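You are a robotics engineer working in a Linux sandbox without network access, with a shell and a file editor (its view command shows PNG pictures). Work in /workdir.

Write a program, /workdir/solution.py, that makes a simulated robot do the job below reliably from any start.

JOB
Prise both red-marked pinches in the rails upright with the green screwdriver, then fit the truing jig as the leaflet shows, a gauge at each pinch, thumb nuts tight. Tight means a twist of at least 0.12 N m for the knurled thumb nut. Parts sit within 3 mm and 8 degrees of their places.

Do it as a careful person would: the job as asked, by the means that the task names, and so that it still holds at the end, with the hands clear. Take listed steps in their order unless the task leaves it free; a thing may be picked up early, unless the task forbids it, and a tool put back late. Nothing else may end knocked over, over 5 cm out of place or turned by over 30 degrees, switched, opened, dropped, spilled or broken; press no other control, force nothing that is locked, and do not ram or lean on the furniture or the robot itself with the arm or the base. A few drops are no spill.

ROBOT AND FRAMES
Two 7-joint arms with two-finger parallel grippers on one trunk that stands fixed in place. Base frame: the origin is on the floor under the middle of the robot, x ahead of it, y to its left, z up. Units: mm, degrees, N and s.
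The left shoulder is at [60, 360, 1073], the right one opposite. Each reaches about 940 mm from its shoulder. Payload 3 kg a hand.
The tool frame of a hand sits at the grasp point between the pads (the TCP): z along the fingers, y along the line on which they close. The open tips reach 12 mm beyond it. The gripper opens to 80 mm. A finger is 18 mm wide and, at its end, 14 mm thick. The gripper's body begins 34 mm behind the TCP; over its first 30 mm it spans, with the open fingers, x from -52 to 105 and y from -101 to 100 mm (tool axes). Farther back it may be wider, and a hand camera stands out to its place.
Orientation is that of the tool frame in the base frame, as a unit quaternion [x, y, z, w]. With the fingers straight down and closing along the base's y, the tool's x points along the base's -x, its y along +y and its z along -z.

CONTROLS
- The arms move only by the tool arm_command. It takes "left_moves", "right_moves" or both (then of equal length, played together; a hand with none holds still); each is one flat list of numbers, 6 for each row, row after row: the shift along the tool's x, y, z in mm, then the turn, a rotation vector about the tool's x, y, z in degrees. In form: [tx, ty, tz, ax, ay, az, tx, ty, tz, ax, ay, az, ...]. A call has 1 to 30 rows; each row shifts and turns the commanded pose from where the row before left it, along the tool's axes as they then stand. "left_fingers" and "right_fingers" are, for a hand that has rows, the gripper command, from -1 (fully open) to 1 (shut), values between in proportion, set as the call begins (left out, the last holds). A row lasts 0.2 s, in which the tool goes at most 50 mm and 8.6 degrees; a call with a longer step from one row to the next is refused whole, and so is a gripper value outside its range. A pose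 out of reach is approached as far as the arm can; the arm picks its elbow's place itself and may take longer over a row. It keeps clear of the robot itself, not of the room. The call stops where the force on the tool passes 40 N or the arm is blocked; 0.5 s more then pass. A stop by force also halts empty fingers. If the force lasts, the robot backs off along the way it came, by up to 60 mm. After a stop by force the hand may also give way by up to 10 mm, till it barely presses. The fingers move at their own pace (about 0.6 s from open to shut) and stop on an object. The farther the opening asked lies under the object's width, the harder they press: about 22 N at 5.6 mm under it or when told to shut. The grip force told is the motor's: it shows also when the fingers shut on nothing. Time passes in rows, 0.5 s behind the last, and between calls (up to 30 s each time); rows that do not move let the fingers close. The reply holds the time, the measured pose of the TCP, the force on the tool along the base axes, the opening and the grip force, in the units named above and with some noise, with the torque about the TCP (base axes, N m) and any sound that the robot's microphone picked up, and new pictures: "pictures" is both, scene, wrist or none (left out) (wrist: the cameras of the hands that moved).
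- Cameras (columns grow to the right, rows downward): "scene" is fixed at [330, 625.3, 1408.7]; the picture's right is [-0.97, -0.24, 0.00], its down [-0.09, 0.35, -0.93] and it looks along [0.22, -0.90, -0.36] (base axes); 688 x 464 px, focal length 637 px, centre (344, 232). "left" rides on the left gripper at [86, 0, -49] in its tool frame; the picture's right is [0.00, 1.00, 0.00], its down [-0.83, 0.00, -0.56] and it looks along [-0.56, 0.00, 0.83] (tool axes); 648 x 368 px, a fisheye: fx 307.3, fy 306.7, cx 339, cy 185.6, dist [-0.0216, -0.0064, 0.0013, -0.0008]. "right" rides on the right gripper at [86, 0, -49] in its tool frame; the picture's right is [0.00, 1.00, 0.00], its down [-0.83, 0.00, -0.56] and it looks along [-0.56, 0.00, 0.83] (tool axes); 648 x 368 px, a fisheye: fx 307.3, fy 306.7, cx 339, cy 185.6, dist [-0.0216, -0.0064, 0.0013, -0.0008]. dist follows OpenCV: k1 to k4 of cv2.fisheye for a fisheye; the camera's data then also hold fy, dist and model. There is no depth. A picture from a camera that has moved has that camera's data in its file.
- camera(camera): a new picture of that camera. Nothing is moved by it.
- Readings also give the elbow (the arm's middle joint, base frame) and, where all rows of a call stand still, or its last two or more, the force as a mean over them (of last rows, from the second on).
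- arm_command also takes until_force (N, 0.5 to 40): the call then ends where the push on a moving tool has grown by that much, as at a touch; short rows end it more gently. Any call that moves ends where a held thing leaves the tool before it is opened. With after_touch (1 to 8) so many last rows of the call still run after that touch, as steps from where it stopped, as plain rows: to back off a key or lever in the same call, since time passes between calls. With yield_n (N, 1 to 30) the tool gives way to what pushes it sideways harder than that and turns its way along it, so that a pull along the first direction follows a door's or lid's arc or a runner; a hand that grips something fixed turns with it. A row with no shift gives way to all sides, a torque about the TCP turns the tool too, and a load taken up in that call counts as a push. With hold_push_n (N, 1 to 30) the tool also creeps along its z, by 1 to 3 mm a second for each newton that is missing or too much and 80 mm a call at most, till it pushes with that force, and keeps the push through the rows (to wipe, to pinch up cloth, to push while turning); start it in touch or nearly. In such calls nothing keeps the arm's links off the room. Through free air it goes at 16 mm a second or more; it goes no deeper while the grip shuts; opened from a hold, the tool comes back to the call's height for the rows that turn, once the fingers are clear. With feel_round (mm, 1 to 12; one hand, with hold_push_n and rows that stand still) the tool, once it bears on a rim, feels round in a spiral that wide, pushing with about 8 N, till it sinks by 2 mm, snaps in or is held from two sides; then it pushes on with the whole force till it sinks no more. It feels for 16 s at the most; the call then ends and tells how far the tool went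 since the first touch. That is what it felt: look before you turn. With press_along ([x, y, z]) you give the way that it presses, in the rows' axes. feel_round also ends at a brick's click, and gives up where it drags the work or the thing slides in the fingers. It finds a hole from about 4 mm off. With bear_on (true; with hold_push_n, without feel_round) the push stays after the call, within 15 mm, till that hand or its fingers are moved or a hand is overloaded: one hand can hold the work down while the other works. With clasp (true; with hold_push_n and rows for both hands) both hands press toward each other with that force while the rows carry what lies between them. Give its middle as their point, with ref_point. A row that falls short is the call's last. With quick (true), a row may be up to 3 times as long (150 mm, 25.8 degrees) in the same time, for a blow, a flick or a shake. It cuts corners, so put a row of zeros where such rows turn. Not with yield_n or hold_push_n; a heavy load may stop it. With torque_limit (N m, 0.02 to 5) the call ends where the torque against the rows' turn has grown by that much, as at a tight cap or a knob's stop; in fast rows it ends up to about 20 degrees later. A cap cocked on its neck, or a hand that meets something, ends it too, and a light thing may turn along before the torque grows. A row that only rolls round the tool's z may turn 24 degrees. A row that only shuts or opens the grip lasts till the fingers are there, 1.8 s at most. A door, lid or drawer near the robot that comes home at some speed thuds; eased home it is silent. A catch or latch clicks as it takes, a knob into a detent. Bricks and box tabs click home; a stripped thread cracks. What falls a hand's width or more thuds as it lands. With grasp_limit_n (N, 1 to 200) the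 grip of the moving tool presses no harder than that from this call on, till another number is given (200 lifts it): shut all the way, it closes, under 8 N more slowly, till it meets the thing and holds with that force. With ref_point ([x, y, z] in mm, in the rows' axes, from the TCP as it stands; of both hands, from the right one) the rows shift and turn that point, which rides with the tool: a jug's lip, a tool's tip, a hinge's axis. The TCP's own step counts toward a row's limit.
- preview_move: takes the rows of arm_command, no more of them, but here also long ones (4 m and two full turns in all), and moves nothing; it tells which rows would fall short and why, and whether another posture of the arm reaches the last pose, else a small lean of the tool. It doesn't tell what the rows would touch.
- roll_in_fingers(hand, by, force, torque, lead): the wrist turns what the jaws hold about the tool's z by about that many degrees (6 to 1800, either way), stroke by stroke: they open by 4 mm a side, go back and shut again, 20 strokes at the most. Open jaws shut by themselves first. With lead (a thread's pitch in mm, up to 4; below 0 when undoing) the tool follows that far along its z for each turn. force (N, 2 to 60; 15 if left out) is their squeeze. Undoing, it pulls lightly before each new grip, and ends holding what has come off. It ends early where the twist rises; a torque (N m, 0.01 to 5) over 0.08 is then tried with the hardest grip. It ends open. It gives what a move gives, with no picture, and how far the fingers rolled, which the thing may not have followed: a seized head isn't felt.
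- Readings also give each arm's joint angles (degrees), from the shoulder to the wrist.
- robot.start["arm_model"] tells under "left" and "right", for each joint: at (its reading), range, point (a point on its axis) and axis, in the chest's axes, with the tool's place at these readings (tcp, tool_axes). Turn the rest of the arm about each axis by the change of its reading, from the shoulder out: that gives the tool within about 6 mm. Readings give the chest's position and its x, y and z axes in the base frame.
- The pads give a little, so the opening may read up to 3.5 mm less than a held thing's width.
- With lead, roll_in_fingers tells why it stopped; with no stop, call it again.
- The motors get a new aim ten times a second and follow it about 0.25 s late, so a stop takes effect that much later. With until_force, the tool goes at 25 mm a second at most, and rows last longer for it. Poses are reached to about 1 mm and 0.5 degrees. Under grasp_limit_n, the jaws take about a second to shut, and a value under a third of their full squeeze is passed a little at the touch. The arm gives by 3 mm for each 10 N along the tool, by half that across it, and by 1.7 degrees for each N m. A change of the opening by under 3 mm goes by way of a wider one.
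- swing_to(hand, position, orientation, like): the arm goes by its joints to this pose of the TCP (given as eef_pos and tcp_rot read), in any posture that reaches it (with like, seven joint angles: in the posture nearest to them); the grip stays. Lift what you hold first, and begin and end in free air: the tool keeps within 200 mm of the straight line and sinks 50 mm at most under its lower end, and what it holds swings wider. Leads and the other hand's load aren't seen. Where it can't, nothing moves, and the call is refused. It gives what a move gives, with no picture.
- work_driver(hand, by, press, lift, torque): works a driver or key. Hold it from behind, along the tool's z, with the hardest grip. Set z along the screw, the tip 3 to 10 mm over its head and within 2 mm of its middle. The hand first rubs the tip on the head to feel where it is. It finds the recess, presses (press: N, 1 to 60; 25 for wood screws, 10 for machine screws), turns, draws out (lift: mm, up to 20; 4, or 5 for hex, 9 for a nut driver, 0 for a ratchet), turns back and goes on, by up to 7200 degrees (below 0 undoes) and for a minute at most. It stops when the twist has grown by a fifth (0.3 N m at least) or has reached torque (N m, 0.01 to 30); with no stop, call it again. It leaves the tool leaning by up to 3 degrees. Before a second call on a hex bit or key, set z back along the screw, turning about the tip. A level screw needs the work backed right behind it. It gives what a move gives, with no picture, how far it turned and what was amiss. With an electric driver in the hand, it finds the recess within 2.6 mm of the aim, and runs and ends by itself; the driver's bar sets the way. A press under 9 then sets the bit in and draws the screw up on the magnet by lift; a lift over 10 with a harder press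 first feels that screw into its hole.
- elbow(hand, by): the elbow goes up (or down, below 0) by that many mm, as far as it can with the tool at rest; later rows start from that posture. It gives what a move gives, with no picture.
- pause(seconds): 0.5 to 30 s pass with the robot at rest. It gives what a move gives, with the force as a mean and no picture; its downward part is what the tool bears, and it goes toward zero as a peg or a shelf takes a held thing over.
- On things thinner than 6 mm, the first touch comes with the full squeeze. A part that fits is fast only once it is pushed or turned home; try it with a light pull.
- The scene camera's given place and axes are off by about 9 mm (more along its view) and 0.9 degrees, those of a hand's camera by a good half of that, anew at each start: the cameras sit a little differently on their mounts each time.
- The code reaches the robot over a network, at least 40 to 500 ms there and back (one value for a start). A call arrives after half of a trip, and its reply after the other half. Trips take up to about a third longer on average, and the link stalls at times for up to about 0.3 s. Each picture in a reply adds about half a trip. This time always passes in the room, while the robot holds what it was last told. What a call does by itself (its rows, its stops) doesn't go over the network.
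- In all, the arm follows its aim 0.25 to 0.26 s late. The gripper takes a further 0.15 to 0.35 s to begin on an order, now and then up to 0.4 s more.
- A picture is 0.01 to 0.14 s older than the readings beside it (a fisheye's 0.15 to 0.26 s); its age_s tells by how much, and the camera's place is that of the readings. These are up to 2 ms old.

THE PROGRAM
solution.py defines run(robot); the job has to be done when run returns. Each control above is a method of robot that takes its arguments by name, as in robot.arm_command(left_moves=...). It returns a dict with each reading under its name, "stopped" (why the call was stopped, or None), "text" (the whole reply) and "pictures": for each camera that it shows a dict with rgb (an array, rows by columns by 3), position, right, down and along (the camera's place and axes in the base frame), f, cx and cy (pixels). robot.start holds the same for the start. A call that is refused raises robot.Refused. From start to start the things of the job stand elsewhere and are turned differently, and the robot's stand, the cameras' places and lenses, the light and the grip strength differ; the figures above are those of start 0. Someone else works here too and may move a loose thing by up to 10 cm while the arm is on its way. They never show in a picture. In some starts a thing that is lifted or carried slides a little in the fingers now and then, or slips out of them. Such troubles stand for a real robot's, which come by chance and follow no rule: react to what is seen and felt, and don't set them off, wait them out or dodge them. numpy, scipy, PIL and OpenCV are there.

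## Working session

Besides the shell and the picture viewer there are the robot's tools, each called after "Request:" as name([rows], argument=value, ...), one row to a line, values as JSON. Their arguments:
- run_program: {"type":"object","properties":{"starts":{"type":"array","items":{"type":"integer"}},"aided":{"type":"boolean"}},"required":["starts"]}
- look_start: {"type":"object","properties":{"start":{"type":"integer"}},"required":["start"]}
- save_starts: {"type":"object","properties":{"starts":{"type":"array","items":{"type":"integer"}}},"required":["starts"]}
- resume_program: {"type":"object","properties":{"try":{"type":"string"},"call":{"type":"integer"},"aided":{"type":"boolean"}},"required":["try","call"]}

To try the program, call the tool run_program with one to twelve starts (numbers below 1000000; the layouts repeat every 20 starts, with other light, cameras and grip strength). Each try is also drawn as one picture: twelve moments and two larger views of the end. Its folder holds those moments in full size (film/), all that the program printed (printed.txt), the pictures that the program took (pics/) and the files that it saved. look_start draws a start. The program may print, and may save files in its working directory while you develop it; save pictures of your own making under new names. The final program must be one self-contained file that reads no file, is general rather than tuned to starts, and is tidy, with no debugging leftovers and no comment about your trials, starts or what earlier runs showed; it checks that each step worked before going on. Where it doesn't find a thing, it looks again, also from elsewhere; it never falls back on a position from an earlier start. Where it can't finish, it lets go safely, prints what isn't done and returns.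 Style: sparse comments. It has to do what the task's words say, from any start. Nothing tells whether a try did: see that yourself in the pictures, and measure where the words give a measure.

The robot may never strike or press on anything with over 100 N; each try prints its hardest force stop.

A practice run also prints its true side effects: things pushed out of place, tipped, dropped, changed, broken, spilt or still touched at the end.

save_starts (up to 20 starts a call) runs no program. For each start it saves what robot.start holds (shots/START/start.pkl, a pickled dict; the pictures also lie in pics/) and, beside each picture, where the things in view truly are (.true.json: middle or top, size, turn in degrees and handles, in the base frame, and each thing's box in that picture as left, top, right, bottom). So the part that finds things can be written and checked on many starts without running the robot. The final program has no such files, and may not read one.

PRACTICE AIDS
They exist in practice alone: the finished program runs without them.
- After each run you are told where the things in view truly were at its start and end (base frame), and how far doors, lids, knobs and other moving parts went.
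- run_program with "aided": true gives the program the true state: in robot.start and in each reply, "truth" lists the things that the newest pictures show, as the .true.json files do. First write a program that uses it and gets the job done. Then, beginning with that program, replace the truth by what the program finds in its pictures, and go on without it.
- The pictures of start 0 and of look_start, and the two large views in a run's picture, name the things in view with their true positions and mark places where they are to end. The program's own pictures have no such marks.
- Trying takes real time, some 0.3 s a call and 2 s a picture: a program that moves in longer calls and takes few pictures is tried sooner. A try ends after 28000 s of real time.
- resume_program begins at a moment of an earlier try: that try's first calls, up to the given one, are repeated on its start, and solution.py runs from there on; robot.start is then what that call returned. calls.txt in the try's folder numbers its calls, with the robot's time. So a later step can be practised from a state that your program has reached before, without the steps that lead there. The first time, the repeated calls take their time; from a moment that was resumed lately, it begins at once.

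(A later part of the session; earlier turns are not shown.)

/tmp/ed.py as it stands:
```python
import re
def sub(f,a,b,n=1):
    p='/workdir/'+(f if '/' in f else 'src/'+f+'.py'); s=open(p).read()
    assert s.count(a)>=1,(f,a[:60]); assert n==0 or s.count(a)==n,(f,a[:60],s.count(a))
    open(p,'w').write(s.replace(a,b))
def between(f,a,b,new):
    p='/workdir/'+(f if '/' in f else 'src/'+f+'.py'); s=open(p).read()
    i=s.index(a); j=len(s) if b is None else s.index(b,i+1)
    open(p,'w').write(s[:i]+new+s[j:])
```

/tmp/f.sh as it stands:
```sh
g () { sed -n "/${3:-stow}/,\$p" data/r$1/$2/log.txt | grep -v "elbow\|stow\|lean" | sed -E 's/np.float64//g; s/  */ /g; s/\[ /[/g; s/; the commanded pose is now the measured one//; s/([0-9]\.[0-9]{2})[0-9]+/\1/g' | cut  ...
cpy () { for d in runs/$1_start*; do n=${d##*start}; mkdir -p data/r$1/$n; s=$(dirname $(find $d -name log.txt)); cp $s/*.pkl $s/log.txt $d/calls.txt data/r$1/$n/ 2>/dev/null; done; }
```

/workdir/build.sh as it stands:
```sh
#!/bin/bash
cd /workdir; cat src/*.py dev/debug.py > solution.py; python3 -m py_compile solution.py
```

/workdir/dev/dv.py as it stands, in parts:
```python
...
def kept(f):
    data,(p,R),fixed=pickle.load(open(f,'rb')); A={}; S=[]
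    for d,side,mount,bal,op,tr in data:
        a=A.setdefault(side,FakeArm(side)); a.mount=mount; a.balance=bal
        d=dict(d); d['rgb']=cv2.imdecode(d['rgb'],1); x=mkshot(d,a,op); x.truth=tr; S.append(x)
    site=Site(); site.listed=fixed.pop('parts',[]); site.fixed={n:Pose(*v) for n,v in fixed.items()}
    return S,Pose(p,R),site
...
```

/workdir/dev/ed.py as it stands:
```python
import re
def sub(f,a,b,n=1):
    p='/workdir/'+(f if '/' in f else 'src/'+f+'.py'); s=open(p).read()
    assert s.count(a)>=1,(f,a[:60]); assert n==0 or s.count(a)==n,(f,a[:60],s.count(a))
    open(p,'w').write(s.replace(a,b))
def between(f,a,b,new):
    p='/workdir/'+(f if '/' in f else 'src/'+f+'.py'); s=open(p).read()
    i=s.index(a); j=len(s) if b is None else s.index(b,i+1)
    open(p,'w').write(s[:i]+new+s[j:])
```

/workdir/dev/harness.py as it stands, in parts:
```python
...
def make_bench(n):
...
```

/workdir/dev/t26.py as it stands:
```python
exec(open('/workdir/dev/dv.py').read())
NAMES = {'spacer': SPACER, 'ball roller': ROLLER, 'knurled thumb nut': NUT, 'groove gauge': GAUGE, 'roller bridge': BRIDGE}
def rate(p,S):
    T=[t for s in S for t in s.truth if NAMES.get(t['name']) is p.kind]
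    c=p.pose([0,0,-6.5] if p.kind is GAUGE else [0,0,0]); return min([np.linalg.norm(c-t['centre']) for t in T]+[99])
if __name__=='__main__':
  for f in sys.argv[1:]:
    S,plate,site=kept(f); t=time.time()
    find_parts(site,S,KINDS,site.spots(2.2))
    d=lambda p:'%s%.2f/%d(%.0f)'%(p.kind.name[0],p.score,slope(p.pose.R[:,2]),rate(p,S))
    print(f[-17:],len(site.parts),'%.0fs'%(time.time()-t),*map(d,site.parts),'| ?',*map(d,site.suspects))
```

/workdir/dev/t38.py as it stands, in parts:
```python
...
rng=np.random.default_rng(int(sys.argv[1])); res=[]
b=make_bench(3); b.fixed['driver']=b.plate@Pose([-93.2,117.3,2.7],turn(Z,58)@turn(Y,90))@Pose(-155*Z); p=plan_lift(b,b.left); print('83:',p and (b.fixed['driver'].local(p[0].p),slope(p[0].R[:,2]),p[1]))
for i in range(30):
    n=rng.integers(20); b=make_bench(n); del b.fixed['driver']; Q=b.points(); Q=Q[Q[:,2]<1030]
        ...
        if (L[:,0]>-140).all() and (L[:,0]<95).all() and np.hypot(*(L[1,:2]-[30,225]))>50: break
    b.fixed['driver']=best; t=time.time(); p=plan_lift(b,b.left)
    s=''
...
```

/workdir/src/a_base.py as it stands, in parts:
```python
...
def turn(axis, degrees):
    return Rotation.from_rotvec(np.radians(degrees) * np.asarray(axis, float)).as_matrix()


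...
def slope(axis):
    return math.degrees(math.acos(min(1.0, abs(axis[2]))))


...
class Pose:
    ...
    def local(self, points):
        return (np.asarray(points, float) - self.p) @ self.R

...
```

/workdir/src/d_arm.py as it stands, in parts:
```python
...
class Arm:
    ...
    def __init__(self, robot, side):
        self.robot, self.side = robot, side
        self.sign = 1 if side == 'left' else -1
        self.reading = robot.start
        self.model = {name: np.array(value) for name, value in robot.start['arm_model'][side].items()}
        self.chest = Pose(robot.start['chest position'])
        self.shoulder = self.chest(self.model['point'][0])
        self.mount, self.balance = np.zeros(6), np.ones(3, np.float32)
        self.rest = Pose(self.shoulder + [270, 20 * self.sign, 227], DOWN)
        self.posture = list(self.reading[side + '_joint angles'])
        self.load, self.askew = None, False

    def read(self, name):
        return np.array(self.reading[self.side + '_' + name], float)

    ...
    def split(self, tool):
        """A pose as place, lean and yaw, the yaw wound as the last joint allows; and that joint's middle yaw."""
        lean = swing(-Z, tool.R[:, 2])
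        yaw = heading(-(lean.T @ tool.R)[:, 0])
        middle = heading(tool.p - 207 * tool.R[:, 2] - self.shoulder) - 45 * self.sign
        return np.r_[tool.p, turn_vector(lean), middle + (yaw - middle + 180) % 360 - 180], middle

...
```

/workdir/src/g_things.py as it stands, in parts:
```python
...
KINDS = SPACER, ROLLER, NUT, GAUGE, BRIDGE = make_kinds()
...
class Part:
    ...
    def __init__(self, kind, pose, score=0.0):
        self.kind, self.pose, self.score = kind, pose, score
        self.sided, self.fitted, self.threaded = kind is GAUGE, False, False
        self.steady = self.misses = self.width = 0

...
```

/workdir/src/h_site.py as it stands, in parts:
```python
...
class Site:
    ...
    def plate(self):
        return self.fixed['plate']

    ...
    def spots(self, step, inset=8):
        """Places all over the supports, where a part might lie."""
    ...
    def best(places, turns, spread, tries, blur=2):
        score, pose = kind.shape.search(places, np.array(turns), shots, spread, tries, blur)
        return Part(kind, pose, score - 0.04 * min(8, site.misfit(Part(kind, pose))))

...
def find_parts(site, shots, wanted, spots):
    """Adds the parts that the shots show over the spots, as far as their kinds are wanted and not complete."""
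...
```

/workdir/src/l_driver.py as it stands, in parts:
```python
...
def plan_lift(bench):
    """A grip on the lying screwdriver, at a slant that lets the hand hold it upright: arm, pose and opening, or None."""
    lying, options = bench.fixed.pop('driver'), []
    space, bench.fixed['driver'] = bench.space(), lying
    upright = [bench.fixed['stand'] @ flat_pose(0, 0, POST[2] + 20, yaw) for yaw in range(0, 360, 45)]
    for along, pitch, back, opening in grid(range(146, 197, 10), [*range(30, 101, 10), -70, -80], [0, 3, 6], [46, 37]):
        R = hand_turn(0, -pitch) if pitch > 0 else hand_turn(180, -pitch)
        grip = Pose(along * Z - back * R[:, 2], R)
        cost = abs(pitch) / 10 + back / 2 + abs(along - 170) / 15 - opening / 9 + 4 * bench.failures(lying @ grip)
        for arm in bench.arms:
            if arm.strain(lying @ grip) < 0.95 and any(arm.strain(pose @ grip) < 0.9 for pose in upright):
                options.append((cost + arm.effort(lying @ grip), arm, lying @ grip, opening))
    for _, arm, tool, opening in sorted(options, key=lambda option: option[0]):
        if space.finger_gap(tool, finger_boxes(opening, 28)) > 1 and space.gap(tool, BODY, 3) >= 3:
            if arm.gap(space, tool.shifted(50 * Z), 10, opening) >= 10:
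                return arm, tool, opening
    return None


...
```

```bash
cd /workdir; python3 - <<'E'
exec(open('/workdir/dev/ed.py').read())
sub('d_arm',"self.load, self.askew = None, False","self.load = None")
sub('g_things',"self.sided, self.fitted, self.threaded = kind is GAUGE, False, False","self.sided, self.fitted, self.threaded, self.askew = kind is GAUGE, False, False, False")
s=open('dev/t38.py').read()
a=s.index("b=make_bench(3)"); b=s.index("for i in range(30)")
s=s[:a]+'''for n,at,yaw in ((3,[-93.2,117.3,2.7],58),(7,[-115,65,3],-93)):
    b=make_bench(n); b.fixed['driver']=b.plate@Pose(at,turn(Z,yaw)@turn(Y,90))@Pose(-155*Z); p=plan_lift(b); print(n,p and (p[0].side,b.fixed['driver'].local(p[1].p),slope(p[1].R[:,2]),p[2]))
'''+s[b:]
a=s.index("    b.fixed['driver']=best")
s=s[:a]+'''    b.fixed['driver']=best; t=time.time(); p=plan_lift(b)
    print(n,int(a),L[1].astype(int),p and (p[0].side,int(np.degrees(np.arccos(-p[1].R[:,2]@best.R[:,2])))),'%.0fs'%(time.time()-t),end=' | ',flush=True)
'''
open('dev/t38.py','w').write(s)
E
OMP_NUM_THREADS=1 python3 dev/t38.py 1
```

```text
3 None
7 None
9 118 [-96 239   1] ('left', 80) 1s | 10 100 [-45 326  14] ('left', 30) 1s | 9 260 [-5 -1 62] ('left', 30) 1s | 9 302 [  92 -195   21] None 2s | 11 283 [ 61 -91  44] ('right', 80) 1s | 10 68 [ 52 329  55] ('left', 29) 1s | 9 230 [-126 -192   21] ('left', 40) 1s | 1 242 [ -75 -274   29] ('right', 70) 1s | 9 76 [ 67 326  56] ('left', 30) 1s | 18 297 [  63 -263   21] ('right', 100) 2s | 9 248 [ -73 -196   28] ('right', 70) 1s | 3 261 [ -34 -187   21] ('right', 70) 1s | 10 87 [-13 402   3] ('left', 39) 1s | 13 92 [-12 126  31] ('right', 50) 1s | 18 135 [-123   81    1] ('right', 59) 1s | 15 261 [-11 -38  76] ('left', 29) 0s | 11 113 [-111  173   11] ('right', 50) 1s | 7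 273 [  1 -65  50] ('right', 29) 1s | 14 282 [  43 -148   31] ('right', 80) 1s | 11 141 [-106   84   13] ('right', 50) 1s | 18 272 [26  1 61] ('left', 29) 1s | 4 102 [-87 391  10] ('left', 40) 1s | 10 103 [  2 279  71] ('left', 30) 1s | 14 278 [  77 -140   18] None 3s | 1 67 [61 96 43] ('left', 70) 1s | 10 99 [-41 317  14] ('left', 30) 1s | 8 69 [ 55 140  13] ('right', 100) 3s | 2 241 [-87 -40   7] ('right', 70) 1s | 13 103 [-45 175  17] ('right', 100) 2s | 16 77 [ 48 121  29] ('left', 80) 2s | 
```

```bash
cd /workdir; python3 - <<'E'
exec(open('/workdir/dev/ed.py').read())
sub('l_driver',"[0, 3, 6], [46, 37]","[0, 3, 6, 10], [46, 37]")
E
OMP_NUM_THREADS=1 timeout 20 python3 dev/t38.py 1 | head -2; ./build.sh
```

```text
3 ('right', array([ -9.4 ,   0.  , 179.42]), 20.00000000000001, np.int64(46))
7 ('right', array([ -9.85,   0.  , 167.74]), 10.00000000000005, np.int64(46))
Traceback (most recent call last):
  File "/workdir/dev/t38.py", line 19, in <module>
    print(n,int(a),L[1].astype(int),p and (p[0].side,int(np.degrees(np.arccos(-p[1].R[:,2]@best.R[:,2])))),'%.0fs'%(time.time()-t),end=' | ',flush=True)
    ~~~~~^^^^^^^^^^^^^^^^^^^^^^^^^^^^^^^^^^^^^^^^^^^^^^^^^^^^^^^^^^^^^^^^^^^^^^^^^^^^^^^^^^^^^^^^^^^^^^^^^^^^^^^^^^^^^^^^^^^^^^^^^^^^^^^^^^^^^^^^^^^^^^^
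BrokenPipeError: [Errno 32] Broken pipe
Exception ignored on flushing sys.stdout:
BrokenPipeError: [Errno 32] Broken pipe
```

Request:
run_program(starts=[108,80,81,86,90,92,93,94,95,96,98,99], aided=true)

```text
start 108: the program ran to its end; ended at 1578 s after 669 calls; force stops 1, the hardest at 40 N; side effects: none; picture: runs/023_start108/film.png
truly, at the start (base frame, mm): groove gauge middle [616.0, -216.0, 973.0], turned 95.0 degrees; groove gauge middle [580.0, -273.0, 979.0], turned -90.0 degrees; spacer middle [408.0, -106.0, 964.0], turned 61.0 degrees; spacer middle [509.0, 13.0, 976.0], turned -80.0 degrees; ball roller middle [458.0, 41.0, 965.0], turned -56.0 degrees; ball roller middle [603.0, -143.0, 965.0], turned 172.0 degrees; spacer middle [566.0, -26.0, 976.0], turned -114.0 degrees; spacer middle [645.0, -280.0, 964.0], turned 27.0 degrees; roller bridge middle [424.0, 205.0, 964.0], turned -31.0 degrees; knurled thumb nut middle [521.0, -119.0, 981.0], turned 85.0 degrees; knurled thumb nut middle [502.0, -297.0, 986.0], turned 176.0 degrees; green flat screwdriver middle [570.0, 225.0, 1070.0], turned 47.0 degrees; jig parts board middle [518.0, -238.0, 972.0], turned -90.0 degrees; near pinched rail middle [538.0, 85.0, 982.0], turned to 18.0 degrees (shut -2.0, open 24.0); far pinched rail middle [542.0, -85.0, 982.0], turned to 18.0 degrees (shut -2.0, open 24.0); jig leaflet middle [735.0, -20.0, 1093.0], turned -90.0 degrees
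truly, at the end (base frame, mm): groove gauge middle [540.0, 85.0, 990.0], turned 90.0 degrees; groove gauge middle [540.0, -85.0, 990.0], turned -90.0 degrees; spacer middle [517.0, 0.0, 995.0], turned 79.0 degrees; ball roller middle [517.0, 0.0, 985.0], turned -56.0 degrees; ball roller middle [563.0, 0.0, 985.0], turned 173.0 degrees; spacer middle [563.0, 0.0, 995.0], turned -2.0 degrees; roller bridge middle [540.0, 0.0, 1004.0], turned -90.0 degrees; knurled thumb nut middle [517.0, 0.0, 1016.0], turned 60.0 degrees; knurled thumb nut middle [563.0, 0.0, 1016.0], turned 145.0 degrees; green flat screwdriver middle [570.0, 226.0, 1070.0], turned 33.0 degrees; jig parts board middle [517.0, -238.0, 972.0], turned -90.0 degrees
truly, parts that move: near pinched rail turns from -2 (shut) to 24 (open) degrees: 18 at the start, -1.4 to 18 on the way, -1.4 at the end; far pinched rail turns from -2 (shut) to 24 (open) degrees: 18 at the start, -1 to 18 on the way, -1 at the end; top tool cabinet drawer slides from 0 (shut) to 375 (open) mm: 0 at the start, 0 to 0 on the way, 0 at the end; vice jaw slides from 0 (shut) to 80 (open) mm: 0 at the start, 0 to 0 on the way, 0 at the end; second tool cabinet drawer slides from 0 (shut) to 375 (open) mm: 0 at the start, 0 to 0 on the way, 0 at the end; bottom right small parts cabinet drawer slides from 0 (shut) to 125 (open) mm: 0 at the start, 0 to 0 on the way, 0 at the end; vice screw bar turns from 0 (shut) to 200 (open) degrees: 0 at the start, 0 to 0 on the way, 0 at the end; third tool cabinet drawer slides from 0 (shut) to 375 (open) mm: 0 at the start, 0 to 0 on the way, 0 at the end
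Done: both pinches are upright and the jig is fitted.

start 80: the simulator could not run this start; take another

start 81: the simulator could not run this start; take another

start 86: the program ran to its end; ended at 1783 s after 752 calls; force stops 1, the hardest at 40 N; side effects: none; picture: runs/023_start86/film.png
truly, at the start (base frame, mm): groove gauge middle [480.0, -203.0, 979.0], turned -90.0 degrees; groove gauge middle [591.0, -302.0, 973.0], turned 89.0 degrees; spacer middle [368.0, 156.0, 964.0], turned 143.0 degrees; spacer middle [380.0, -141.0, 964.0], turned 103.0 degrees; ball roller middle [500.0, -100.0, 972.0], turned -109.0 degrees; ball roller middle [499.0, -41.0, 972.0], turned 117.0 degrees; spacer middle [348.0, -342.0, 964.0], turned 158.0 degrees; spacer middle [523.0, -263.0, 964.0], turned 90.0 degrees; roller bridge middle [377.0, 227.0, 964.0], turned -54.0 degrees; knurled thumb nut middle [440.0, -203.0, 986.0], turned -90.0 degrees; knurled thumb nut middle [531.0, -337.0, 967.0], turned 27.0 degrees; green flat screwdriver middle [470.0, 225.0, 1070.0], turned 47.0 degrees; near pinched rail middle [438.0, 85.0, 982.0], turned to 18.0 degrees (shut -2.0, open 24.0); jig parts board middle [418.0, -238.0, 972.0], turned -90.0 degrees; jig leaflet middle [635.0, -20.0, 1093.0], turned -90.0 degrees; far pinched rail middle [442.0, -85.0, 982.0], turned to 18.0 degrees (shut -2.0, open 24.0)
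truly, at the end (base frame, mm): groove gauge middle [440.0, 85.0, 990.0], turned -90.0 degrees; groove gauge middle [440.0, -84.0, 990.0], turned 90.0 degrees; spacer middle [417.0, 0.0, 976.0], turned 59.0 degrees; ball roller middle [463.0, 0.0, 985.0], turned -78.0 degrees; ball roller middle [417.0, 0.0, 985.0], turned 105.0 degrees; spacer middle [463.0, -1.0, 995.0], turned -142.0 degrees; spacer middle [417.0, 0.0, 995.0], turned 90.0 degrees; roller bridge middle [440.0, -1.0, 1004.0], turned -90.0 degrees; knurled thumb nut middle [417.0, 0.0, 1016.0], turned -176.0 degrees; knurled thumb nut middle [463.0, 0.0, 1016.0], turned -121.0 degrees; green flat screwdriver middle [471.0, 226.0, 1071.0], turned -133.0 degrees; jig parts board middle [418.0, -238.0, 972.0], turned -90.0 degrees
truly, parts that move: near pinched rail turns from -2 (shut) to 24 (open) degrees: 18 at the start, -1.1 to 18 on the way, -1.1 at the end; far pinched rail turns from -2 (shut) to 24 (open) degrees: 18 at the start, -1.3 to 18 on the way, -1.3 at the end; top tool cabinet drawer slides from 0 (shut) to 375 (open) mm: 0 at the start, 0 to 0 on the way, 0 at the end; vice jaw slides from 0 (shut) to 80 (open) mm: 0 at the start, 0 to 0 on the way, 0 at the end; second tool cabinet drawer slides from 0 (shut) to 375 (open) mm: 0 at the start, 0 to 0 on the way, 0 at the end; bottom right small parts cabinet drawer slides from 0 (shut) to 125 (open) mm: 0 at the start, 0 to 0 on the way, 0 at the end
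Done: both pinches are upright and the jig is fitted.

start 90: the program ran to its end; ended at 2038 s after 913 calls; force stops 0; side effects: none; picture: runs/023_start90/film.png
truly, at the start (base frame, mm): groove gauge middle [590.0, -206.0, 979.0], turned -93.0 degrees; groove gauge middle [586.0, -276.0, 979.0], turned -93.0 degrees; spacer middle [429.0, -205.0, 964.0], turned -55.0 degrees; spacer middle [653.0, -266.0, 964.0], turned -11.0 degrees; ball roller middle [471.0, -110.0, 965.0], turned -28.0 degrees; ball roller middle [597.0, -86.0, 972.0], turned 9.0 degrees; spacer middle [565.0, -27.0, 976.0], turned -92.0 degrees; spacer middle [610.0, -332.0, 964.0], turned 19.0 degrees; roller bridge middle [445.0, -11.0, 964.0], turned -170.0 degrees; knurled thumb nut middle [517.0, -232.0, 986.0], turned -135.0 degrees; knurled thumb nut middle [550.0, -319.0, 967.0], turned -106.0 degrees; green flat screwdriver middle [570.0, 225.0, 1070.0], turned 47.0 degrees; near pinched rail middle [538.0, 85.0, 982.0], turned to 18.0 degrees (shut -2.0, open 24.0); jig leaflet middle [735.0, -20.0, 1093.0], turned -90.0 degrees; far pinched rail middle [542.0, -85.0, 982.0], turned to 18.0 degrees (shut -2.0, open 24.0); jig parts board middle [526.0, -238.0, 972.0], turned -93.0 degrees
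truly, at the end (base frame, mm): groove gauge middle [540.0, 86.0, 990.0], turned -90.0 degrees; groove gauge middle [540.0, -85.0, 990.0], turned -90.0 degrees; spacer middle [517.0, 0.0, 995.0], turned 1.0 degrees; ball roller middle [517.0, 0.0, 985.0], turned -44.0 degrees; ball roller middle [563.0, 0.0, 985.0], turned 48.0 degrees; spacer middle [563.0, 0.0, 995.0], turned -40.0 degrees; roller bridge middle [540.0, 0.0, 1004.0], turned 89.0 degrees; knurled thumb nut middle [517.0, 0.0, 1016.0], turned 136.0 degrees; knurled thumb nut middle [563.0, 0.0, 1016.0], turned 107.0 degrees; green flat screwdriver middle [569.0, 225.0, 1071.0], turned 29.0 degrees; jig parts board middle [526.0, -237.0, 972.0], turned -93.0 degrees
truly, parts that move: near pinched rail turns from -2 (shut) to 24 (open) degrees: 18 at the start, -1.2 to 18 on the way, -1.2 at the end; far pinched rail turns from -2 (shut) to 24 (open) degrees: 18 at the start, -1.4 to 18 on the way, -1.4 at the end; top tool cabinet drawer slides from 0 (shut) to 375 (open) mm: 0 at the start, 0 to 0 on the way, 0 at the end; vice jaw slides from 0 (shut) to 80 (open) mm: 0 at the start, 0 to 0 on the way, 0 at the end; second tool cabinet drawer slides from 0 (shut) to 375 (open) mm: 0 at the start, 0 to 0 on the way, 0 at the end; vice screw bar turns from 0 (shut) to 200 (open) degrees: 0 at the start, 0 to 0 on the way, 0 at the end
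Done: both pinches are upright and the jig is fitted.

start 92: the program ran to its end; ended at 2120 s after 904 calls; force stops 0; side effects: none; picture: runs/023_start92/film.png
truly, at the start (base frame, mm): groove gauge middle [570.0, -195.0, 979.0], turned -91.0 degrees; groove gauge middle [654.0, -270.0, 973.0], turned 104.0 degrees; spacer middle [658.0, -329.0, 964.0], turned -160.0 degrees; spacer middle [584.0, -332.0, 964.0], turned -72.0 degrees; ball roller middle [411.0, -225.0, 977.0], turned 92.0 degrees; ball roller middle [478.0, -75.0, 965.0], turned 42.0 degrees; spacer middle [473.0, -281.0, 983.0], turned -16.0 degrees; spacer middle [413.0, -120.0, 964.0], turned -161.0 degrees; roller bridge middle [434.0, 64.0, 964.0], turned -13.0 degrees; knurled thumb nut middle [523.0, -149.0, 977.0], turned 166.0 degrees; knurled thumb nut middle [550.0, -342.0, 972.0], turned 169.0 degrees; green flat screwdriver middle [570.0, 225.0, 1070.0], turned 47.0 degrees; far pinched rail middle [542.0, -85.0, 982.0], turned to 18.0 degrees (shut -2.0, open 24.0); near pinched rail middle [538.0, 85.0, 982.0], turned to 18.0 degrees (shut -2.0, open 24.0); jig leaflet middle [735.0, -20.0, 1093.0], turned -90.0 degrees; jig parts board middle [507.0, -229.0, 972.0], turned -91.0 degrees
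truly, at the end (base frame, mm): groove gauge middle [540.0, 85.0, 990.0], turned -90.0 degrees; groove gauge middle [540.0, -86.0, 990.0], turned 90.0 degrees; spacer middle [563.0, -1.0, 995.0], turned -100.0 degrees; spacer middle [518.0, 0.0, 995.0], turned -102.0 degrees; ball roller middle [563.0, 0.0, 985.0], turned 60.0 degrees; ball roller middle [517.0, 0.0, 985.0], turned 41.0 degrees; spacer middle [517.0, 0.0, 976.0], turned -161.0 degrees; roller bridge middle [540.0, 0.0, 1004.0], turned -90.0 degrees; knurled thumb nut middle [517.0, 0.0, 1016.0], turned 123.0 degrees; knurled thumb nut middle [563.0, 0.0, 1016.0], turned 34.0 degrees; green flat screwdriver middle [570.0, 224.0, 1071.0], turned 85.0 degrees; jig parts board middle [508.0, -229.0, 972.0], turned -91.0 degrees
truly, parts that move: far pinched rail turns from -2 (shut) to 24 (open) degrees: 18 at the start, -0.6 to 18 on the way, -0.6 at the end; near pinched rail turns from -2 (shut) to 24 (open) degrees: 18 at the start, -1.5 to 18 on the way, -1.5 at the end; top tool cabinet drawer slides from 0 (shut) to 375 (open) mm: 0 at the start, 0 to 0 on the way, 0 at the end; vice jaw slides from 0 (shut) to 80 (open) mm: 0 at the start, 0 to 0 on the way, 0 at the end; vice screw bar turns from 0 (shut) to 200 (open) degrees: 0 at the start, 0 to 0 on the way, 0 at the end; second tool cabinet drawer slides from 0 (shut) to 375 (open) mm: 0 at the start, 0 to 0 on the way, 0 at the end; bottom right small parts cabinet drawer slides from 0 (shut) to 125 (open) mm: 0 at the start, 0 to 0 on the way, 0 at the end
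Done: both pinches are upright and the jig is fitted.

start 93: the program ran to its end; ended at 2189 s after 894 calls; force stops 0; side effects: none; picture: runs/023_start93/film.png
truly, at the start (base frame, mm): groove gauge middle [606.0, -227.0, 973.0], turned -81.0 degrees; groove gauge middle [580.0, -373.0, 979.0], turned -90.0 degrees; spacer middle [520.0, -203.0, 978.0], turned -7.0 degrees; spacer middle [409.0, -68.0, 964.0], turned -56.0 degrees; ball roller middle [624.0, -370.0, 965.0], turned 74.0 degrees; ball roller middle [580.0, -80.0, 977.0], turned -159.0 degrees; spacer middle [450.0, -82.0, 964.0], turned -177.0 degrees; spacer middle [465.0, -424.0, 964.0], turned 14.0 degrees; roller bridge middle [487.0, 97.0, 964.0], turned -4.0 degrees; knurled thumb nut middle [516.0, -255.0, 967.0], turned 144.0 degrees; knurled thumb nut middle [478.0, -372.0, 986.0], turned 116.0 degrees; green flat screwdriver middle [570.0, 125.0, 1070.0], turned 47.0 degrees; jig parts board middle [518.0, -338.0, 972.0], turned -90.0 degrees; far pinched rail middle [542.0, -185.0, 982.0], turned to 18.0 degrees (shut -2.0, open 24.0); near pinched rail middle [538.0, -15.0, 982.0], turned to 18.0 degrees (shut -2.0, open 24.0); jig leaflet middle [735.0, -120.0, 1093.0], turned -90.0 degrees
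truly, at the end (base frame, mm): groove gauge middle [540.0, -14.0, 990.0], turned -90.0 degrees; groove gauge middle [540.0, -185.0, 990.0], turned -90.0 degrees; spacer middle [517.0, -100.0, 995.0], turned -58.0 degrees; ball roller middle [563.0, -100.0, 985.0], turned 75.0 degrees; ball roller middle [517.0, -100.0, 985.0], turned -144.0 degrees; spacer middle [517.0, -100.0, 976.0], turned -156.0 degrees; spacer middle [563.0, -100.0, 995.0], turned 75.0 degrees; roller bridge middle [539.0, -100.0, 1004.0], turned 89.0 degrees; knurled thumb nut middle [517.0, -100.0, 1016.0], turned 116.0 degrees; knurled thumb nut middle [563.0, -100.0, 1016.0], turned 28.0 degrees; vice jaw middle [308.0, 500.0, 970.0], slid to 0.0 (shut 0.0, open 80.0); jig parts board middle [518.0, -338.0, 972.0], turned -90.0 degrees; green flat screwdriver middle [568.0, 126.0, 1071.0], turned -12.0 degrees
truly, parts that move: far pinched rail turns from -2 (shut) to 24 (open) degrees: 18 at the start, -1.4 to 18 on the way, -1.4 at the end; near pinched rail turns from -2 (shut) to 24 (open) degrees: 18 at the start, -1.5 to 18 on the way, -1.5 at the end; top tool cabinet drawer slides from 0 (shut) to 375 (open) mm: 0 at the start, 0 to 0 on the way, 0 at the end; vice jaw slides from 0 (shut) to 80 (open) mm: 0 at the start, 0 to 0 on the way, 0 at the end; vice screw bar turns from 0 (shut) to 200 (open) degrees: 0 at the start, 0 to 0 on the way, 0 at the end; second tool cabinet drawer slides from 0 (shut) to 375 (open) mm: 0 at the start, 0 to 0 on the way, 0 at the end; bottom right small parts cabinet drawer slides from 0 (shut) to 125 (open) mm: 0 at the start, 0 to 0 on the way, 0 at the end; middle right small parts cabinet drawer slides from 0 (shut) to 125 (open) mm: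 0 at the start, 0 to 0 on the way, 0 at the end
Done: both pinches are upright and the jig is fitted.

start 94: the simulator could not run this start; take another

start 95: the simulator could not run this start; take another

start 96: the simulator could not run this start; take another

start 98: the simulator could not run this start; take another

start 99: the simulator could not run this start; take another
```

```bash
cd /workdir; . /tmp/f.sh; cpy 023 2>/dev/null; ls runs/ | tail -14 | tr '\n' ' '; for n in 108 86 90 92 93; do echo "=== $n"; grep -B4 -A4 '!!' data/r023/$n/log.txt | cut -c1-220; grep -A1 phantom data/r023/$n/log.txt | grep sits | cut -c1-60 | tr '\n' '|'; echo; grep "no route\|unwind" data/r023/$n/log.txt | wc -l; tail -1 data/r023/$n/log.txt; done; grep "driver\|floor\|wedged\|pinch" data/r023/108/log.txt | cut -c1-140
```

```text
022_start107 022_start108 023_start108 023_start80 023_start81 023_start86 023_start90 023_start92 023_start93 023_start94 023_start95 023_start96 023_start98 023_start99 === 108
   6 overview [ 0.1  0.1 -0.1] [567.5  12.9 904.5]
  30 !! left stopped in row 17 (left hand): the force on the tool passed its limit at 40 N (the readings are from after the [ 487.1  -35.2 1046.5] [  70.8   -1.5  -22.6  138.7   44.8    2.5 -188.2]
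  30 calibrate left True [539.6   0.2 973.1] 0.013757986658226626 [-3.7  5.  -5.4 -0.2 -0.8 -0.2]
  90 elbow right [  -9.1 -313.7 1388.7] [   7.1 -331.2 1392.1] [ 14.9 -20.3  30.4 140.  -42.3  52.8 -80.1] None
  95 calibrate right True [539.7   0.2 972.9] 0.0737240882860254 [-1.1 -0.1 -0.4  0.4 -0.6 -0.3]
 106 elbow right [-103.5 -385.3 1354.5] [ -87.7 -411.6 1360.7] [  24.9  -42.8   10.8  156.9  -16.9   50.2 -119.4] None
 573   sits spacer 0.01 [ 1.  -0.1  0.7] 4.5 TRUE[-8.7 12.9 | 645   sits spacer -0.01 [ 0.4  0.2 32.6] 5.9 TRUE[  2.9 -26| 711   sits roller -0.46 [-1.2 -0.4 40.2] 10.4 TRUE[-57.5  4| 774   sits roller -0.43 [ 0.4  0.1 38.3] 6.9 TRUE[-46.1  -0| 837   sits spacer -0.05 [-1.4 -0.1 25.6] 7.4 TRUE[  1.7  -0| 905   sits spacer -0.05 [-0.6  0.2  0.9] 1.6 TRUE[  0.9  -0|1317   sits thumb nut -0.52 [-0.2 -0.1 45.3] 1.4 TRUE[-45.5 |
6
1577 end: real 2168 s, cpu 159 s, 135 pictures
=== 86
1107 elbow left [-116.   414.7 1342.5] [-117.1  414.5 1342.9] [ 13.1 -48.8  -8.4 125.6  -6.8 102.7   6.2] None
1121 inspect bridge left [-62.9 227.1  -7.5] 0 0.69 TRUE[ 0.1 -0.2 -0.1] t0
1121   grasp right 9.5 [ 11.6 -16.3   0.   35.5] [18. -0.  5.] 36.0 False
1141   hover 0.79 [0.4 0.1 0. ]
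1150 !! right stopped in row 8 (right hand): the force on the tool passed its limit at 40 N (the readings are from after the [388.7 235.4 974.8] [ 26.7  27.   38.8 107.8 -41.5  38.9  54.4]
1155   picked 0.1 23.4 [17.1  0.   5.2]
1155 elbow right [ 200.9 -234.7 1339.8] [ 181.4 -225.2 1342.8] [ 34.6  20.3  30.3 107.2 -29.9  40.6  46.7] None
1164   set down [-72.6 207.9  -7.6] 20 0 [ 1.5 -0.3 -0.2]
1174 elbow left [-111.   420.7 1344.5] [-110.7  422.3 1345.8] [ 14.9 -48.1 -10.  125.   -7.5 102.8   6.4] None
 499   sits spacer -0.03 [-1.4 -1.  28.6] 2.5 TRUE[ -35.4 -1| 570   sits spacer 0.01 [-1.9  0.5 35.6] 10.3 TRUE[-44.   -0| 810   sits roller -0.4 [ -1.5  -0.1 -10.9] 3.6 TRUE[-44.3  | 964   sits spacer -0.11 [ 0.  -0.4  1.4] 2.6 TRUE[  0.1   0|1032   sits spacer -0.14 [ 0.5  0.6 -0.6] 3.4 TRUE[ -1.3  -0|1099   sits bridge -0.27 [ -1.1  -0.4 -12.9] 5.8 TRUE[-61.7 |1256   sits thumb nut -0.37 [ 0.3  0.3 32.6] 7.6 TRUE[  22.8|1494   sits thumb nut -0.44 [-0.8  0.4 35.5] 2.4 TRUE[-45.1 |
1
1783 end: real 2339 s, cpu 209 s, 142 pictures
=== 90
 728   sits spacer -0.0 [-3.8  0.  34.4] 2.0 TRUE[ 51.9 -27.| 812   sits spacer -0.0 [ 0.6  1.7 41.5] 3.1 TRUE[-46.5  -1.| 883   sits roller -0.4 [  1.1  -1.4 -16.2] 6.5 TRUE[ 79.  -|1016   sits roller -0.46 [-2.3  1.5 -8. ] 8.7 TRUE[-43.6  -1|1091   sits spacer -0.06 [1.2 0.1 0. ] 7.8 TRUE[ -1.1  -0.1 |1207   sits spacer 0.07 [ 2.8 -0.4 42.4] 1.0 TRUE[ -2.7   0.|1285   sits bridge -0.28 [  0.3   0.4 -11.7] 5.4 TRUE[-95.2 |1513   sits thumb nut -0.4 [-0.9  1.4 38.5] 4.5 TRUE[  -0.1 |1759   sits thumb nut -0.41 [-0.2 -1.4 37.2] 1.6 TRUE[-45.7 |
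4
2037 end: real 2635 s, cpu 211 s, 154 pictures
=== 92
 616   sits spacer 0.02 [-0.9  0.4 32.3] 8.2 TRUE[-102.9 -12| 691   sits spacer 0.01 [ 2.1  0.4 34.4] 7.3 TRUE[-47.9  -0.| 767   sits roller -0.38 [ -0.7   0.5 -11. ] 8.8 TRUE[-38.1 | 841   sits roller -0.41 [ 1.1 -0.8 -9.4] 7.7 TRUE[-46.9   1|1157   sits spacer -0.03 [-0.1  0.5  0.6] 6.1 TRUE[  0.3  -0|1229   sits spacer -0.07 [0.2 0.6 1.9] 4.9 TRUE[ -0.1  -0.3 |1350   sits bridge -0.26 [  0.3  -0.2 -16.4] 6.2 TRUE[-106.2|
12
2119 end: real 2610 s, cpu 232 s, 189 pictures
=== 93
 692   sits spacer -0.04 [ 0.4  0.7 32.9] 3.9 TRUE[-67.6  17| 781   sits spacer 0.01 [ 2.6 -0.2 -0.9] 10.4 TRUE[-48.8   0|1027   sits roller -0.39 [-0.8 -0.1 -8.5] 6.0 TRUE[-72.4 -20|1105   sits roller -0.37 [  0.3  -0.5 -10.9] 2.5 TRUE[-46.5 |1182   sits spacer -0.08 [-0.7 -0.5  0.2] 3.1 TRUE[  0.5   0|1255   sits spacer 0.0 [ 0.6  0.8 42.2] 1.7 TRUE[ -0.9  -0.6|1390   sits bridge -0.29 [  1.5   1.4 -12.4] 5.4 TRUE[-54.7 |1678   sits thumb nut -0.34 [ -0.7  -0.4 -12. ] 10.4 TRUE[  |1910   sits thumb nut -0.3 [  2.6  -0.5 -11. ] 6.2 TRUE[-48.|
5
2189 end: real 2653 s, cpu 237 s, 174 pictures
 126 fixed [ 0.1 -0.1  0.2 -0.2 -0.4  0.7] {'plate': (array([0., 0., 0.]), 0.1), 'leaflet': (array([102.1, -18.1, -12. ]), -0.5), 'stand': (
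 133 driver grip 40
 179 driver 3 0.48 [0.4 0.4 0.3] [ 0.2  0.1 -0. ] 
 191 floor [ 0.9 58.7  3.5] True
 199 wedged [ 3.4 85.   7.8] True
 239 pinch 1 3.5 129 [  0.4  85.9 147.4] {'near': -1.4, 'far ': 18.0}
 258 floor [ -0.1 -58.7   2. ] True
 270 wedged [ -2.3 -85.7   7.8] True
 308 pinch -1 3.6 98 [ -1.4 -86.9 148.3] {'far ': -1.0}
 335 driver 3 0.54 [ 1.8 -1.2  0.9] [-0.2 -0.4  0. ] 
```

```bash
cd /workdir; for f in data/r01[89]/*/log.txt data/r02*/*/log.txt; do echo $f $(grep overview $f | head -1| cut -c15-) $(grep "calibrate left" $f | head -1 | cut -c20-48); done | sed 's/data\///; s/\/log.txt//' | awk '{print}' | cut -c1-110; ls runs/023_start108/pics | head -5; ls data/d*.pkl | wc -l
```

```text
r018/40 [0.4 0.3 0.2] [590.2 -2.3 972.8] True [590. 0.3 973.3] 0.0
r018/41 [0.3 0.4 0.2] [541.9 -2.7 977.9] True [539.8 0.5 972.8] -0.
r018/42 [0.4 0.2 0.2] [ 581.5 -106. 976.4] True [589.8 -99.8 973.1] 0.1
r018/43 [0.3 0.4 0.1] [446.6 -4.2 966.1] True [440. 0.2 973.1] -0.
r018/44 [0.5 0.5 0.2] [534.5 -3.3 980.4] True [540. 0.3 973.1] -0.
r018/45 [0.6 0.3 0.2] [584. -0.8 971.1] True [590.1 -0.3 972.8] -0.
r018/46 [0.2 0.5 0. ] [444.2 1.3 970.4] True [440.3 -0. 973.1] 0.0
r018/47 [0.4 0.4 0.2] [490.2 -50.7 959.8] True [490.1 -50.4 973.2] 0.0
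r018/48 [0.5 0.5 0.3] [537.9 -3.3 970.8] True [540. 0.4 972.9] -0.
r018/49 [0.6 0.4 0.3] [542.9 -2.5 968.8] True [540.5 0.3 973.2] -0.
r019/60 [0.3 0.2 0.3] [588.6 -3.3 970.8] True [589.7 0.1 972.9] 0.0
r019/66 [0.3 0.6 0.1] [435.2 3.5 967.5] True [440. -0. 972.8] 0.0
r019/67 [0.4 0.4 0.3] [489.4 -52.3 979.2] True [490. -50.3 973. ] -0.
r019/69 [0.3 0.3 0.2] [546.1 -3.9 972.8] True [540.1 0.5 973.2] 0.0
r019/71 [0.4 0.4 0.2] [538.1 -56. 973.2] True [539.7 -49.3 972.8] 0.0
r019/72 [0.2 0.3 0.1] [537.7 0.2 979.5] True [539.7 -0.2 973.3] 0.0
r019/74 [0.5 0.5 0.1] [493.2 0.5 971.3] True [490.1 0.1 973.2] 0.1
r019/77 [0.2 0.4 0.1] [437.7 3.2 975.4] True [439.7 0.2 973.1] 0.0
r019/78 [0.2 0.4 0.2] [440.6 -56.5 975.5] True [439.6 -49.7 973.1] 0.0
r019/79 [0.2 0.2 0.2] [489.5 -49.5 957.2] True [490. -50. 973.1] 0.0
r020/82 [0.4 0.2 0.3] [ 590.1 -102.5 973.2] True [590.3 -99.4 973. ] 0.1
r020/83 [0.2 0.3 0.1] [445.9 -2.9 972.9] True [439.6 -0.4 972.9] 0.0
r020/87 [0.7 0.6 0.3] [488.7 -47.6 976.9] True [490.2 -50.1 972.8] 0.0
r020/88 [0.6 0.7 0.3] [540.7 -3.9 964.6] True [539.9 0.4 972.8] -0.
r022/102 [0.5 0.2 0.4] [590.8 -96.2 968.9] True [589.9 -99.6 973.6] 0.1
r022/107 [0.2 0.1 0.1] [483.5 -53.3 959.5] True [490.1 -49.7 972.7] -0.
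r022/108 [0. 0. 0.1] [550.2 10.9 936. ] True [539.5 0.4 973. ] 0.0
r023/108 [ 0.1 0.1 -0.1] [567.5 12.9 904.5] True [539.6 0.2 973.1] 0.0
r023/80 [0.3 0.1 0. ] [574.2 -9. 997.1] True [590.2 0.2 972.9] 0.0
r023/81 [0.6 0.4 0.2] [544.7 -1.9 967.5] True [540.1 -0.5 973.6] 0.0
r023/86 [0.2 0.5 0. ] [439.3 5.5 970.6] True [440. 0.3 972.6] 0.0
r023/90 [0.4 0.4 0.2] [538.4 -4.2 976.9] True [539.9 -0. 972.6] 0.0
r023/92 [0.5 0.6 0.3] [536.2 0.8 969.3] True [539.7 -0.3 973.2] -0.
r023/93 [0.5 0.6 0.3] [540. -97.4 967.2] True [ 540.4 -100. 973.5]
r023/94 [0.3 0.4 0. ] [481.4 -2.6 967. ] True [489.9 0.3 972.9] -0.
r023/95 [0.6 0.6 0.3] [488.6 -51.8 971.5] True [490. -50.1 973. ] 0.0
r023/96 [0.5 0.4 0.2] [538.2 0.8 975.5] True [539.6 -0.1 973.2] 0.0
r023/98 [0.4 0.5 0.1] [444.1 -47.6 974.2] True [440.1 -50.4 972.9] 0.0
r023/99 [0.4 0.5 0.2] [483.1 -53.5 990. ] True [489.8 -49.6 973. ] 0.0
000_left.json
000_left.png
000_right.json
000_right.png
000_scene.json
10
```

```bash
cd /workdir; for n in 80 81 94 95 96 98 99; do echo "== $n: $(ls runs/023_start$n | tr '\n' ' ')"; tail -n 2 data/r023/$n/log.txt | cut -c1-150; stat -c %y runs/023_start$n/log.txt; done; for n in 108 86; do stat -c %y runs/023_start$n/log.txt runs/023_start$n/solution.py; done; ls runs | grep 021; for d in runs/021*; do ls $d | tr '\n' ' '; tail -n 1 $d/log.txt | cut -c1-150; stat -c %y $d/log.txt; done; free -m
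```

```text
== 80: log.txt pics printed.txt solution.py 
 104 elbow right [ -61.8 -358.9 1375.8] [ -40.9 -389.8 1380.2] [  22.4  -33.7    8.7  151.7  -20.4   45.4 -119.7] None
 124 fixed [ 0.3  0.   0.4 -0.2 -0.3  0.6] {'plate': (array([0., 0., 0.]), -0.1), 'leaflet': (array([ 99.1, -17.8, -12. ]), 0.0), 'stand': (array([ 29
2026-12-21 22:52:28.903180919 +0000
== 81: log.txt pics printed.txt solution.py 
 115 calibrate right True [540.   -0.5 973.1] -0.05322703585489392 [-3.2 -2.9  2.  -0.   0.1  0.1]
 157 fixed [ 0.4  0.1  0.4 -0.1 -0.3  0.7] {'plate': (array([0., 0., 0.]), -0.1), 'leaflet': (array([ 98.7,  -5.5, -12. ]), -0.5), 'stand': (array([ 3
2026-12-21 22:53:05.391180919 +0000
== 94: log.txt pics printed.txt solution.py 
 145 elbow right [ -12.8 -458.2 1376. ] [ -18.9 -427.2 1381.2] [  26.8  -32.2  -17.3  147.3  -21.7   59.3 -110.6] None
 159 fixed [ 0.3 -0.1  0.3 -0.1 -0.3  0.7] {'plate': (array([0., 0., 0.]), -0.0), 'leaflet': (array([ 99.7, -18.7, -12. ]), -0.0), 'stand': (array([ 2
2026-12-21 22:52:19.595180919 +0000
== 95: log.txt pics printed.txt solution.py 
 121 elbow right [-100.1 -438.2 1346.7] [-106.5 -387.1 1353.9] [  7.5 -46.   -2.6 155.   -8.8  70.5 -93.6] None
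 129 fixed [ 0.3 -0.   0.3 -0.1 -0.3  0.7] {'plate': (array([0., 0., 0.]), 0.0), 'leaflet': (array([ 99.3, -20.3, -12. ]), 0.0), 'stand': (array([ 30.
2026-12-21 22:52:38.555180919 +0000
== 96: log.txt pics printed.txt solution.py 
 144 elbow right [ -92.7 -402.5 1358.7] [ -67.1 -439.3 1362.2] [  33.2  -41.8    3.3  156.3  -23.8   51.8 -113.9] None
 176 fixed [ 0.3  0.   0.3 -0.1 -0.3  0.6] {'plate': (array([0., 0., 0.]), 0.0), 'leaflet': (array([101.1, -34.9, -12. ]), 0.4), 'stand': (array([ 30.
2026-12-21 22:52:28.155180919 +0000
== 98: log.txt pics printed.txt solution.py 
 131 elbow right [ -95.9 -433.2 1350.5] [ -98.7 -434.4 1347.9] [ 19.  -46.  -12.7 153.3 -15.4  76.  -57.3] None
 140 fixed [ 0.4  0.1  0.4 -0.1 -0.3  0.7] {'plate': (array([0., 0., 0.]), -0.0), 'leaflet': (array([ 99.5, -21.4, -12. ]), -0.1), 'stand': (array([ 2
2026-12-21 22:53:01.503180919 +0000
== 99: log.txt pics printed.txt solution.py 
 118 calibrate right True [489.7 -49.9 972.5] -0.048816802586045385 [ 1.8  1.4  0.5  0.  -0.1  0.5]
 161 fixed [ 0.3  0.   0.3 -0.1 -0.3  0.7] {'plate': (array([0., 0., 0.]), -0.0), 'leaflet': (array([101.1,  -2.5, -12. ]), -0.4), 'stand': (array([ 3
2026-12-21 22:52:18.323180919 +0000
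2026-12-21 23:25:52.895180919 +0000
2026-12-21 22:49:42.977481255 +0000
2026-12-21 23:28:39.007180919 +0000
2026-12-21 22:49:37.588410461 +0000
021_start82
021_start87
021_start88
log.txt pics printed.txt solution.py   65 no route left [179.2 319.5  99.6] [   9.3  -28.9    0.  -162.1] 0.08 [  33.8   20.1  -22.6  100.5  -10.6   37.5 -140.9]
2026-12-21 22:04:32.005513225 +0000
log.txt pics printed.txt solution.py   32 calibrate left True [490.1 -50.  973.2] 0.07609955992615614 [-1.9 -0.5  2.8 -0.1  0.1  0.4]
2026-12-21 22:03:58.823180919 +0000
log.txt pics printed.txt solution.py   31 calibrate left True [539.8   0.4 972.9] -0.02751361433372664 [  3.1   1.9 -10.4   0.2   0.2  -0.4]
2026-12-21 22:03:56.831180919 +0000
               total        used        free      shared  buff/cache   available
Mem:            3987         374        3520          13         321        3612
Swap:              0           0           0
```

```bash
cd /workdir; cat > /tmp/m.py <<'E'
exec(open('/workdir/dev/t26.py').read().split("if __name__")[0])
import resource
rss=lambda:resource.getrusage(resource.RUSAGE_SELF).ru_maxrss//1024
print('import',rss())
S,plate,site=kept(sys.argv[1]); print('loaded',len(S),rss()); t=time.time()
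find_parts(site,S,KINDS,site.spots(2.2)); print('found',len(site.parts),rss(),'%.0fs'%(time.time()-t))
import collections
c=collections.Counter()
for s in S:
    for k,v in s.maps.items(): c[k]+=v.nbytes/1e6
print({k:round(v) for k,v in c.items()})
E
OMP_NUM_THREADS=1 python3 /tmp/m.py data/r023/92/survey001.pkl; ps aux --sort=-rss | head -5 | cut -c1-200
```

```text
import 94
loaded 30 134
found 10 499 38s
{'red': 7, 'brass': 7, (0, False): 57, (2, False): 38, (1, False): 38, 'detail': 29, (0, True): 57, (1, True): 57, 'black': 7, (2, True): 15, 'clutter': 29, 'steel': 3}
USER       PID %CPU %MEM    VSZ   RSS TTY      STAT START   TIME COMMAND
root         1  0.4  0.2  62788 11944 ?        S<Ll 16:45   2:00 /process_api --firecracker-init --addr 0.0.0.0:2024 --max-ws-buffer-size 32768 --block-local-connections --log-vsock-port 5002 --contro
agent    20735  0.0  0.1   7112  4220 ?        R    23:38   0:00 ps aux --sort=-rss
agent      554  0.0  0.0   6116  3556 ?        Ss   16:45   0:00 bash /dev/fd/3
```

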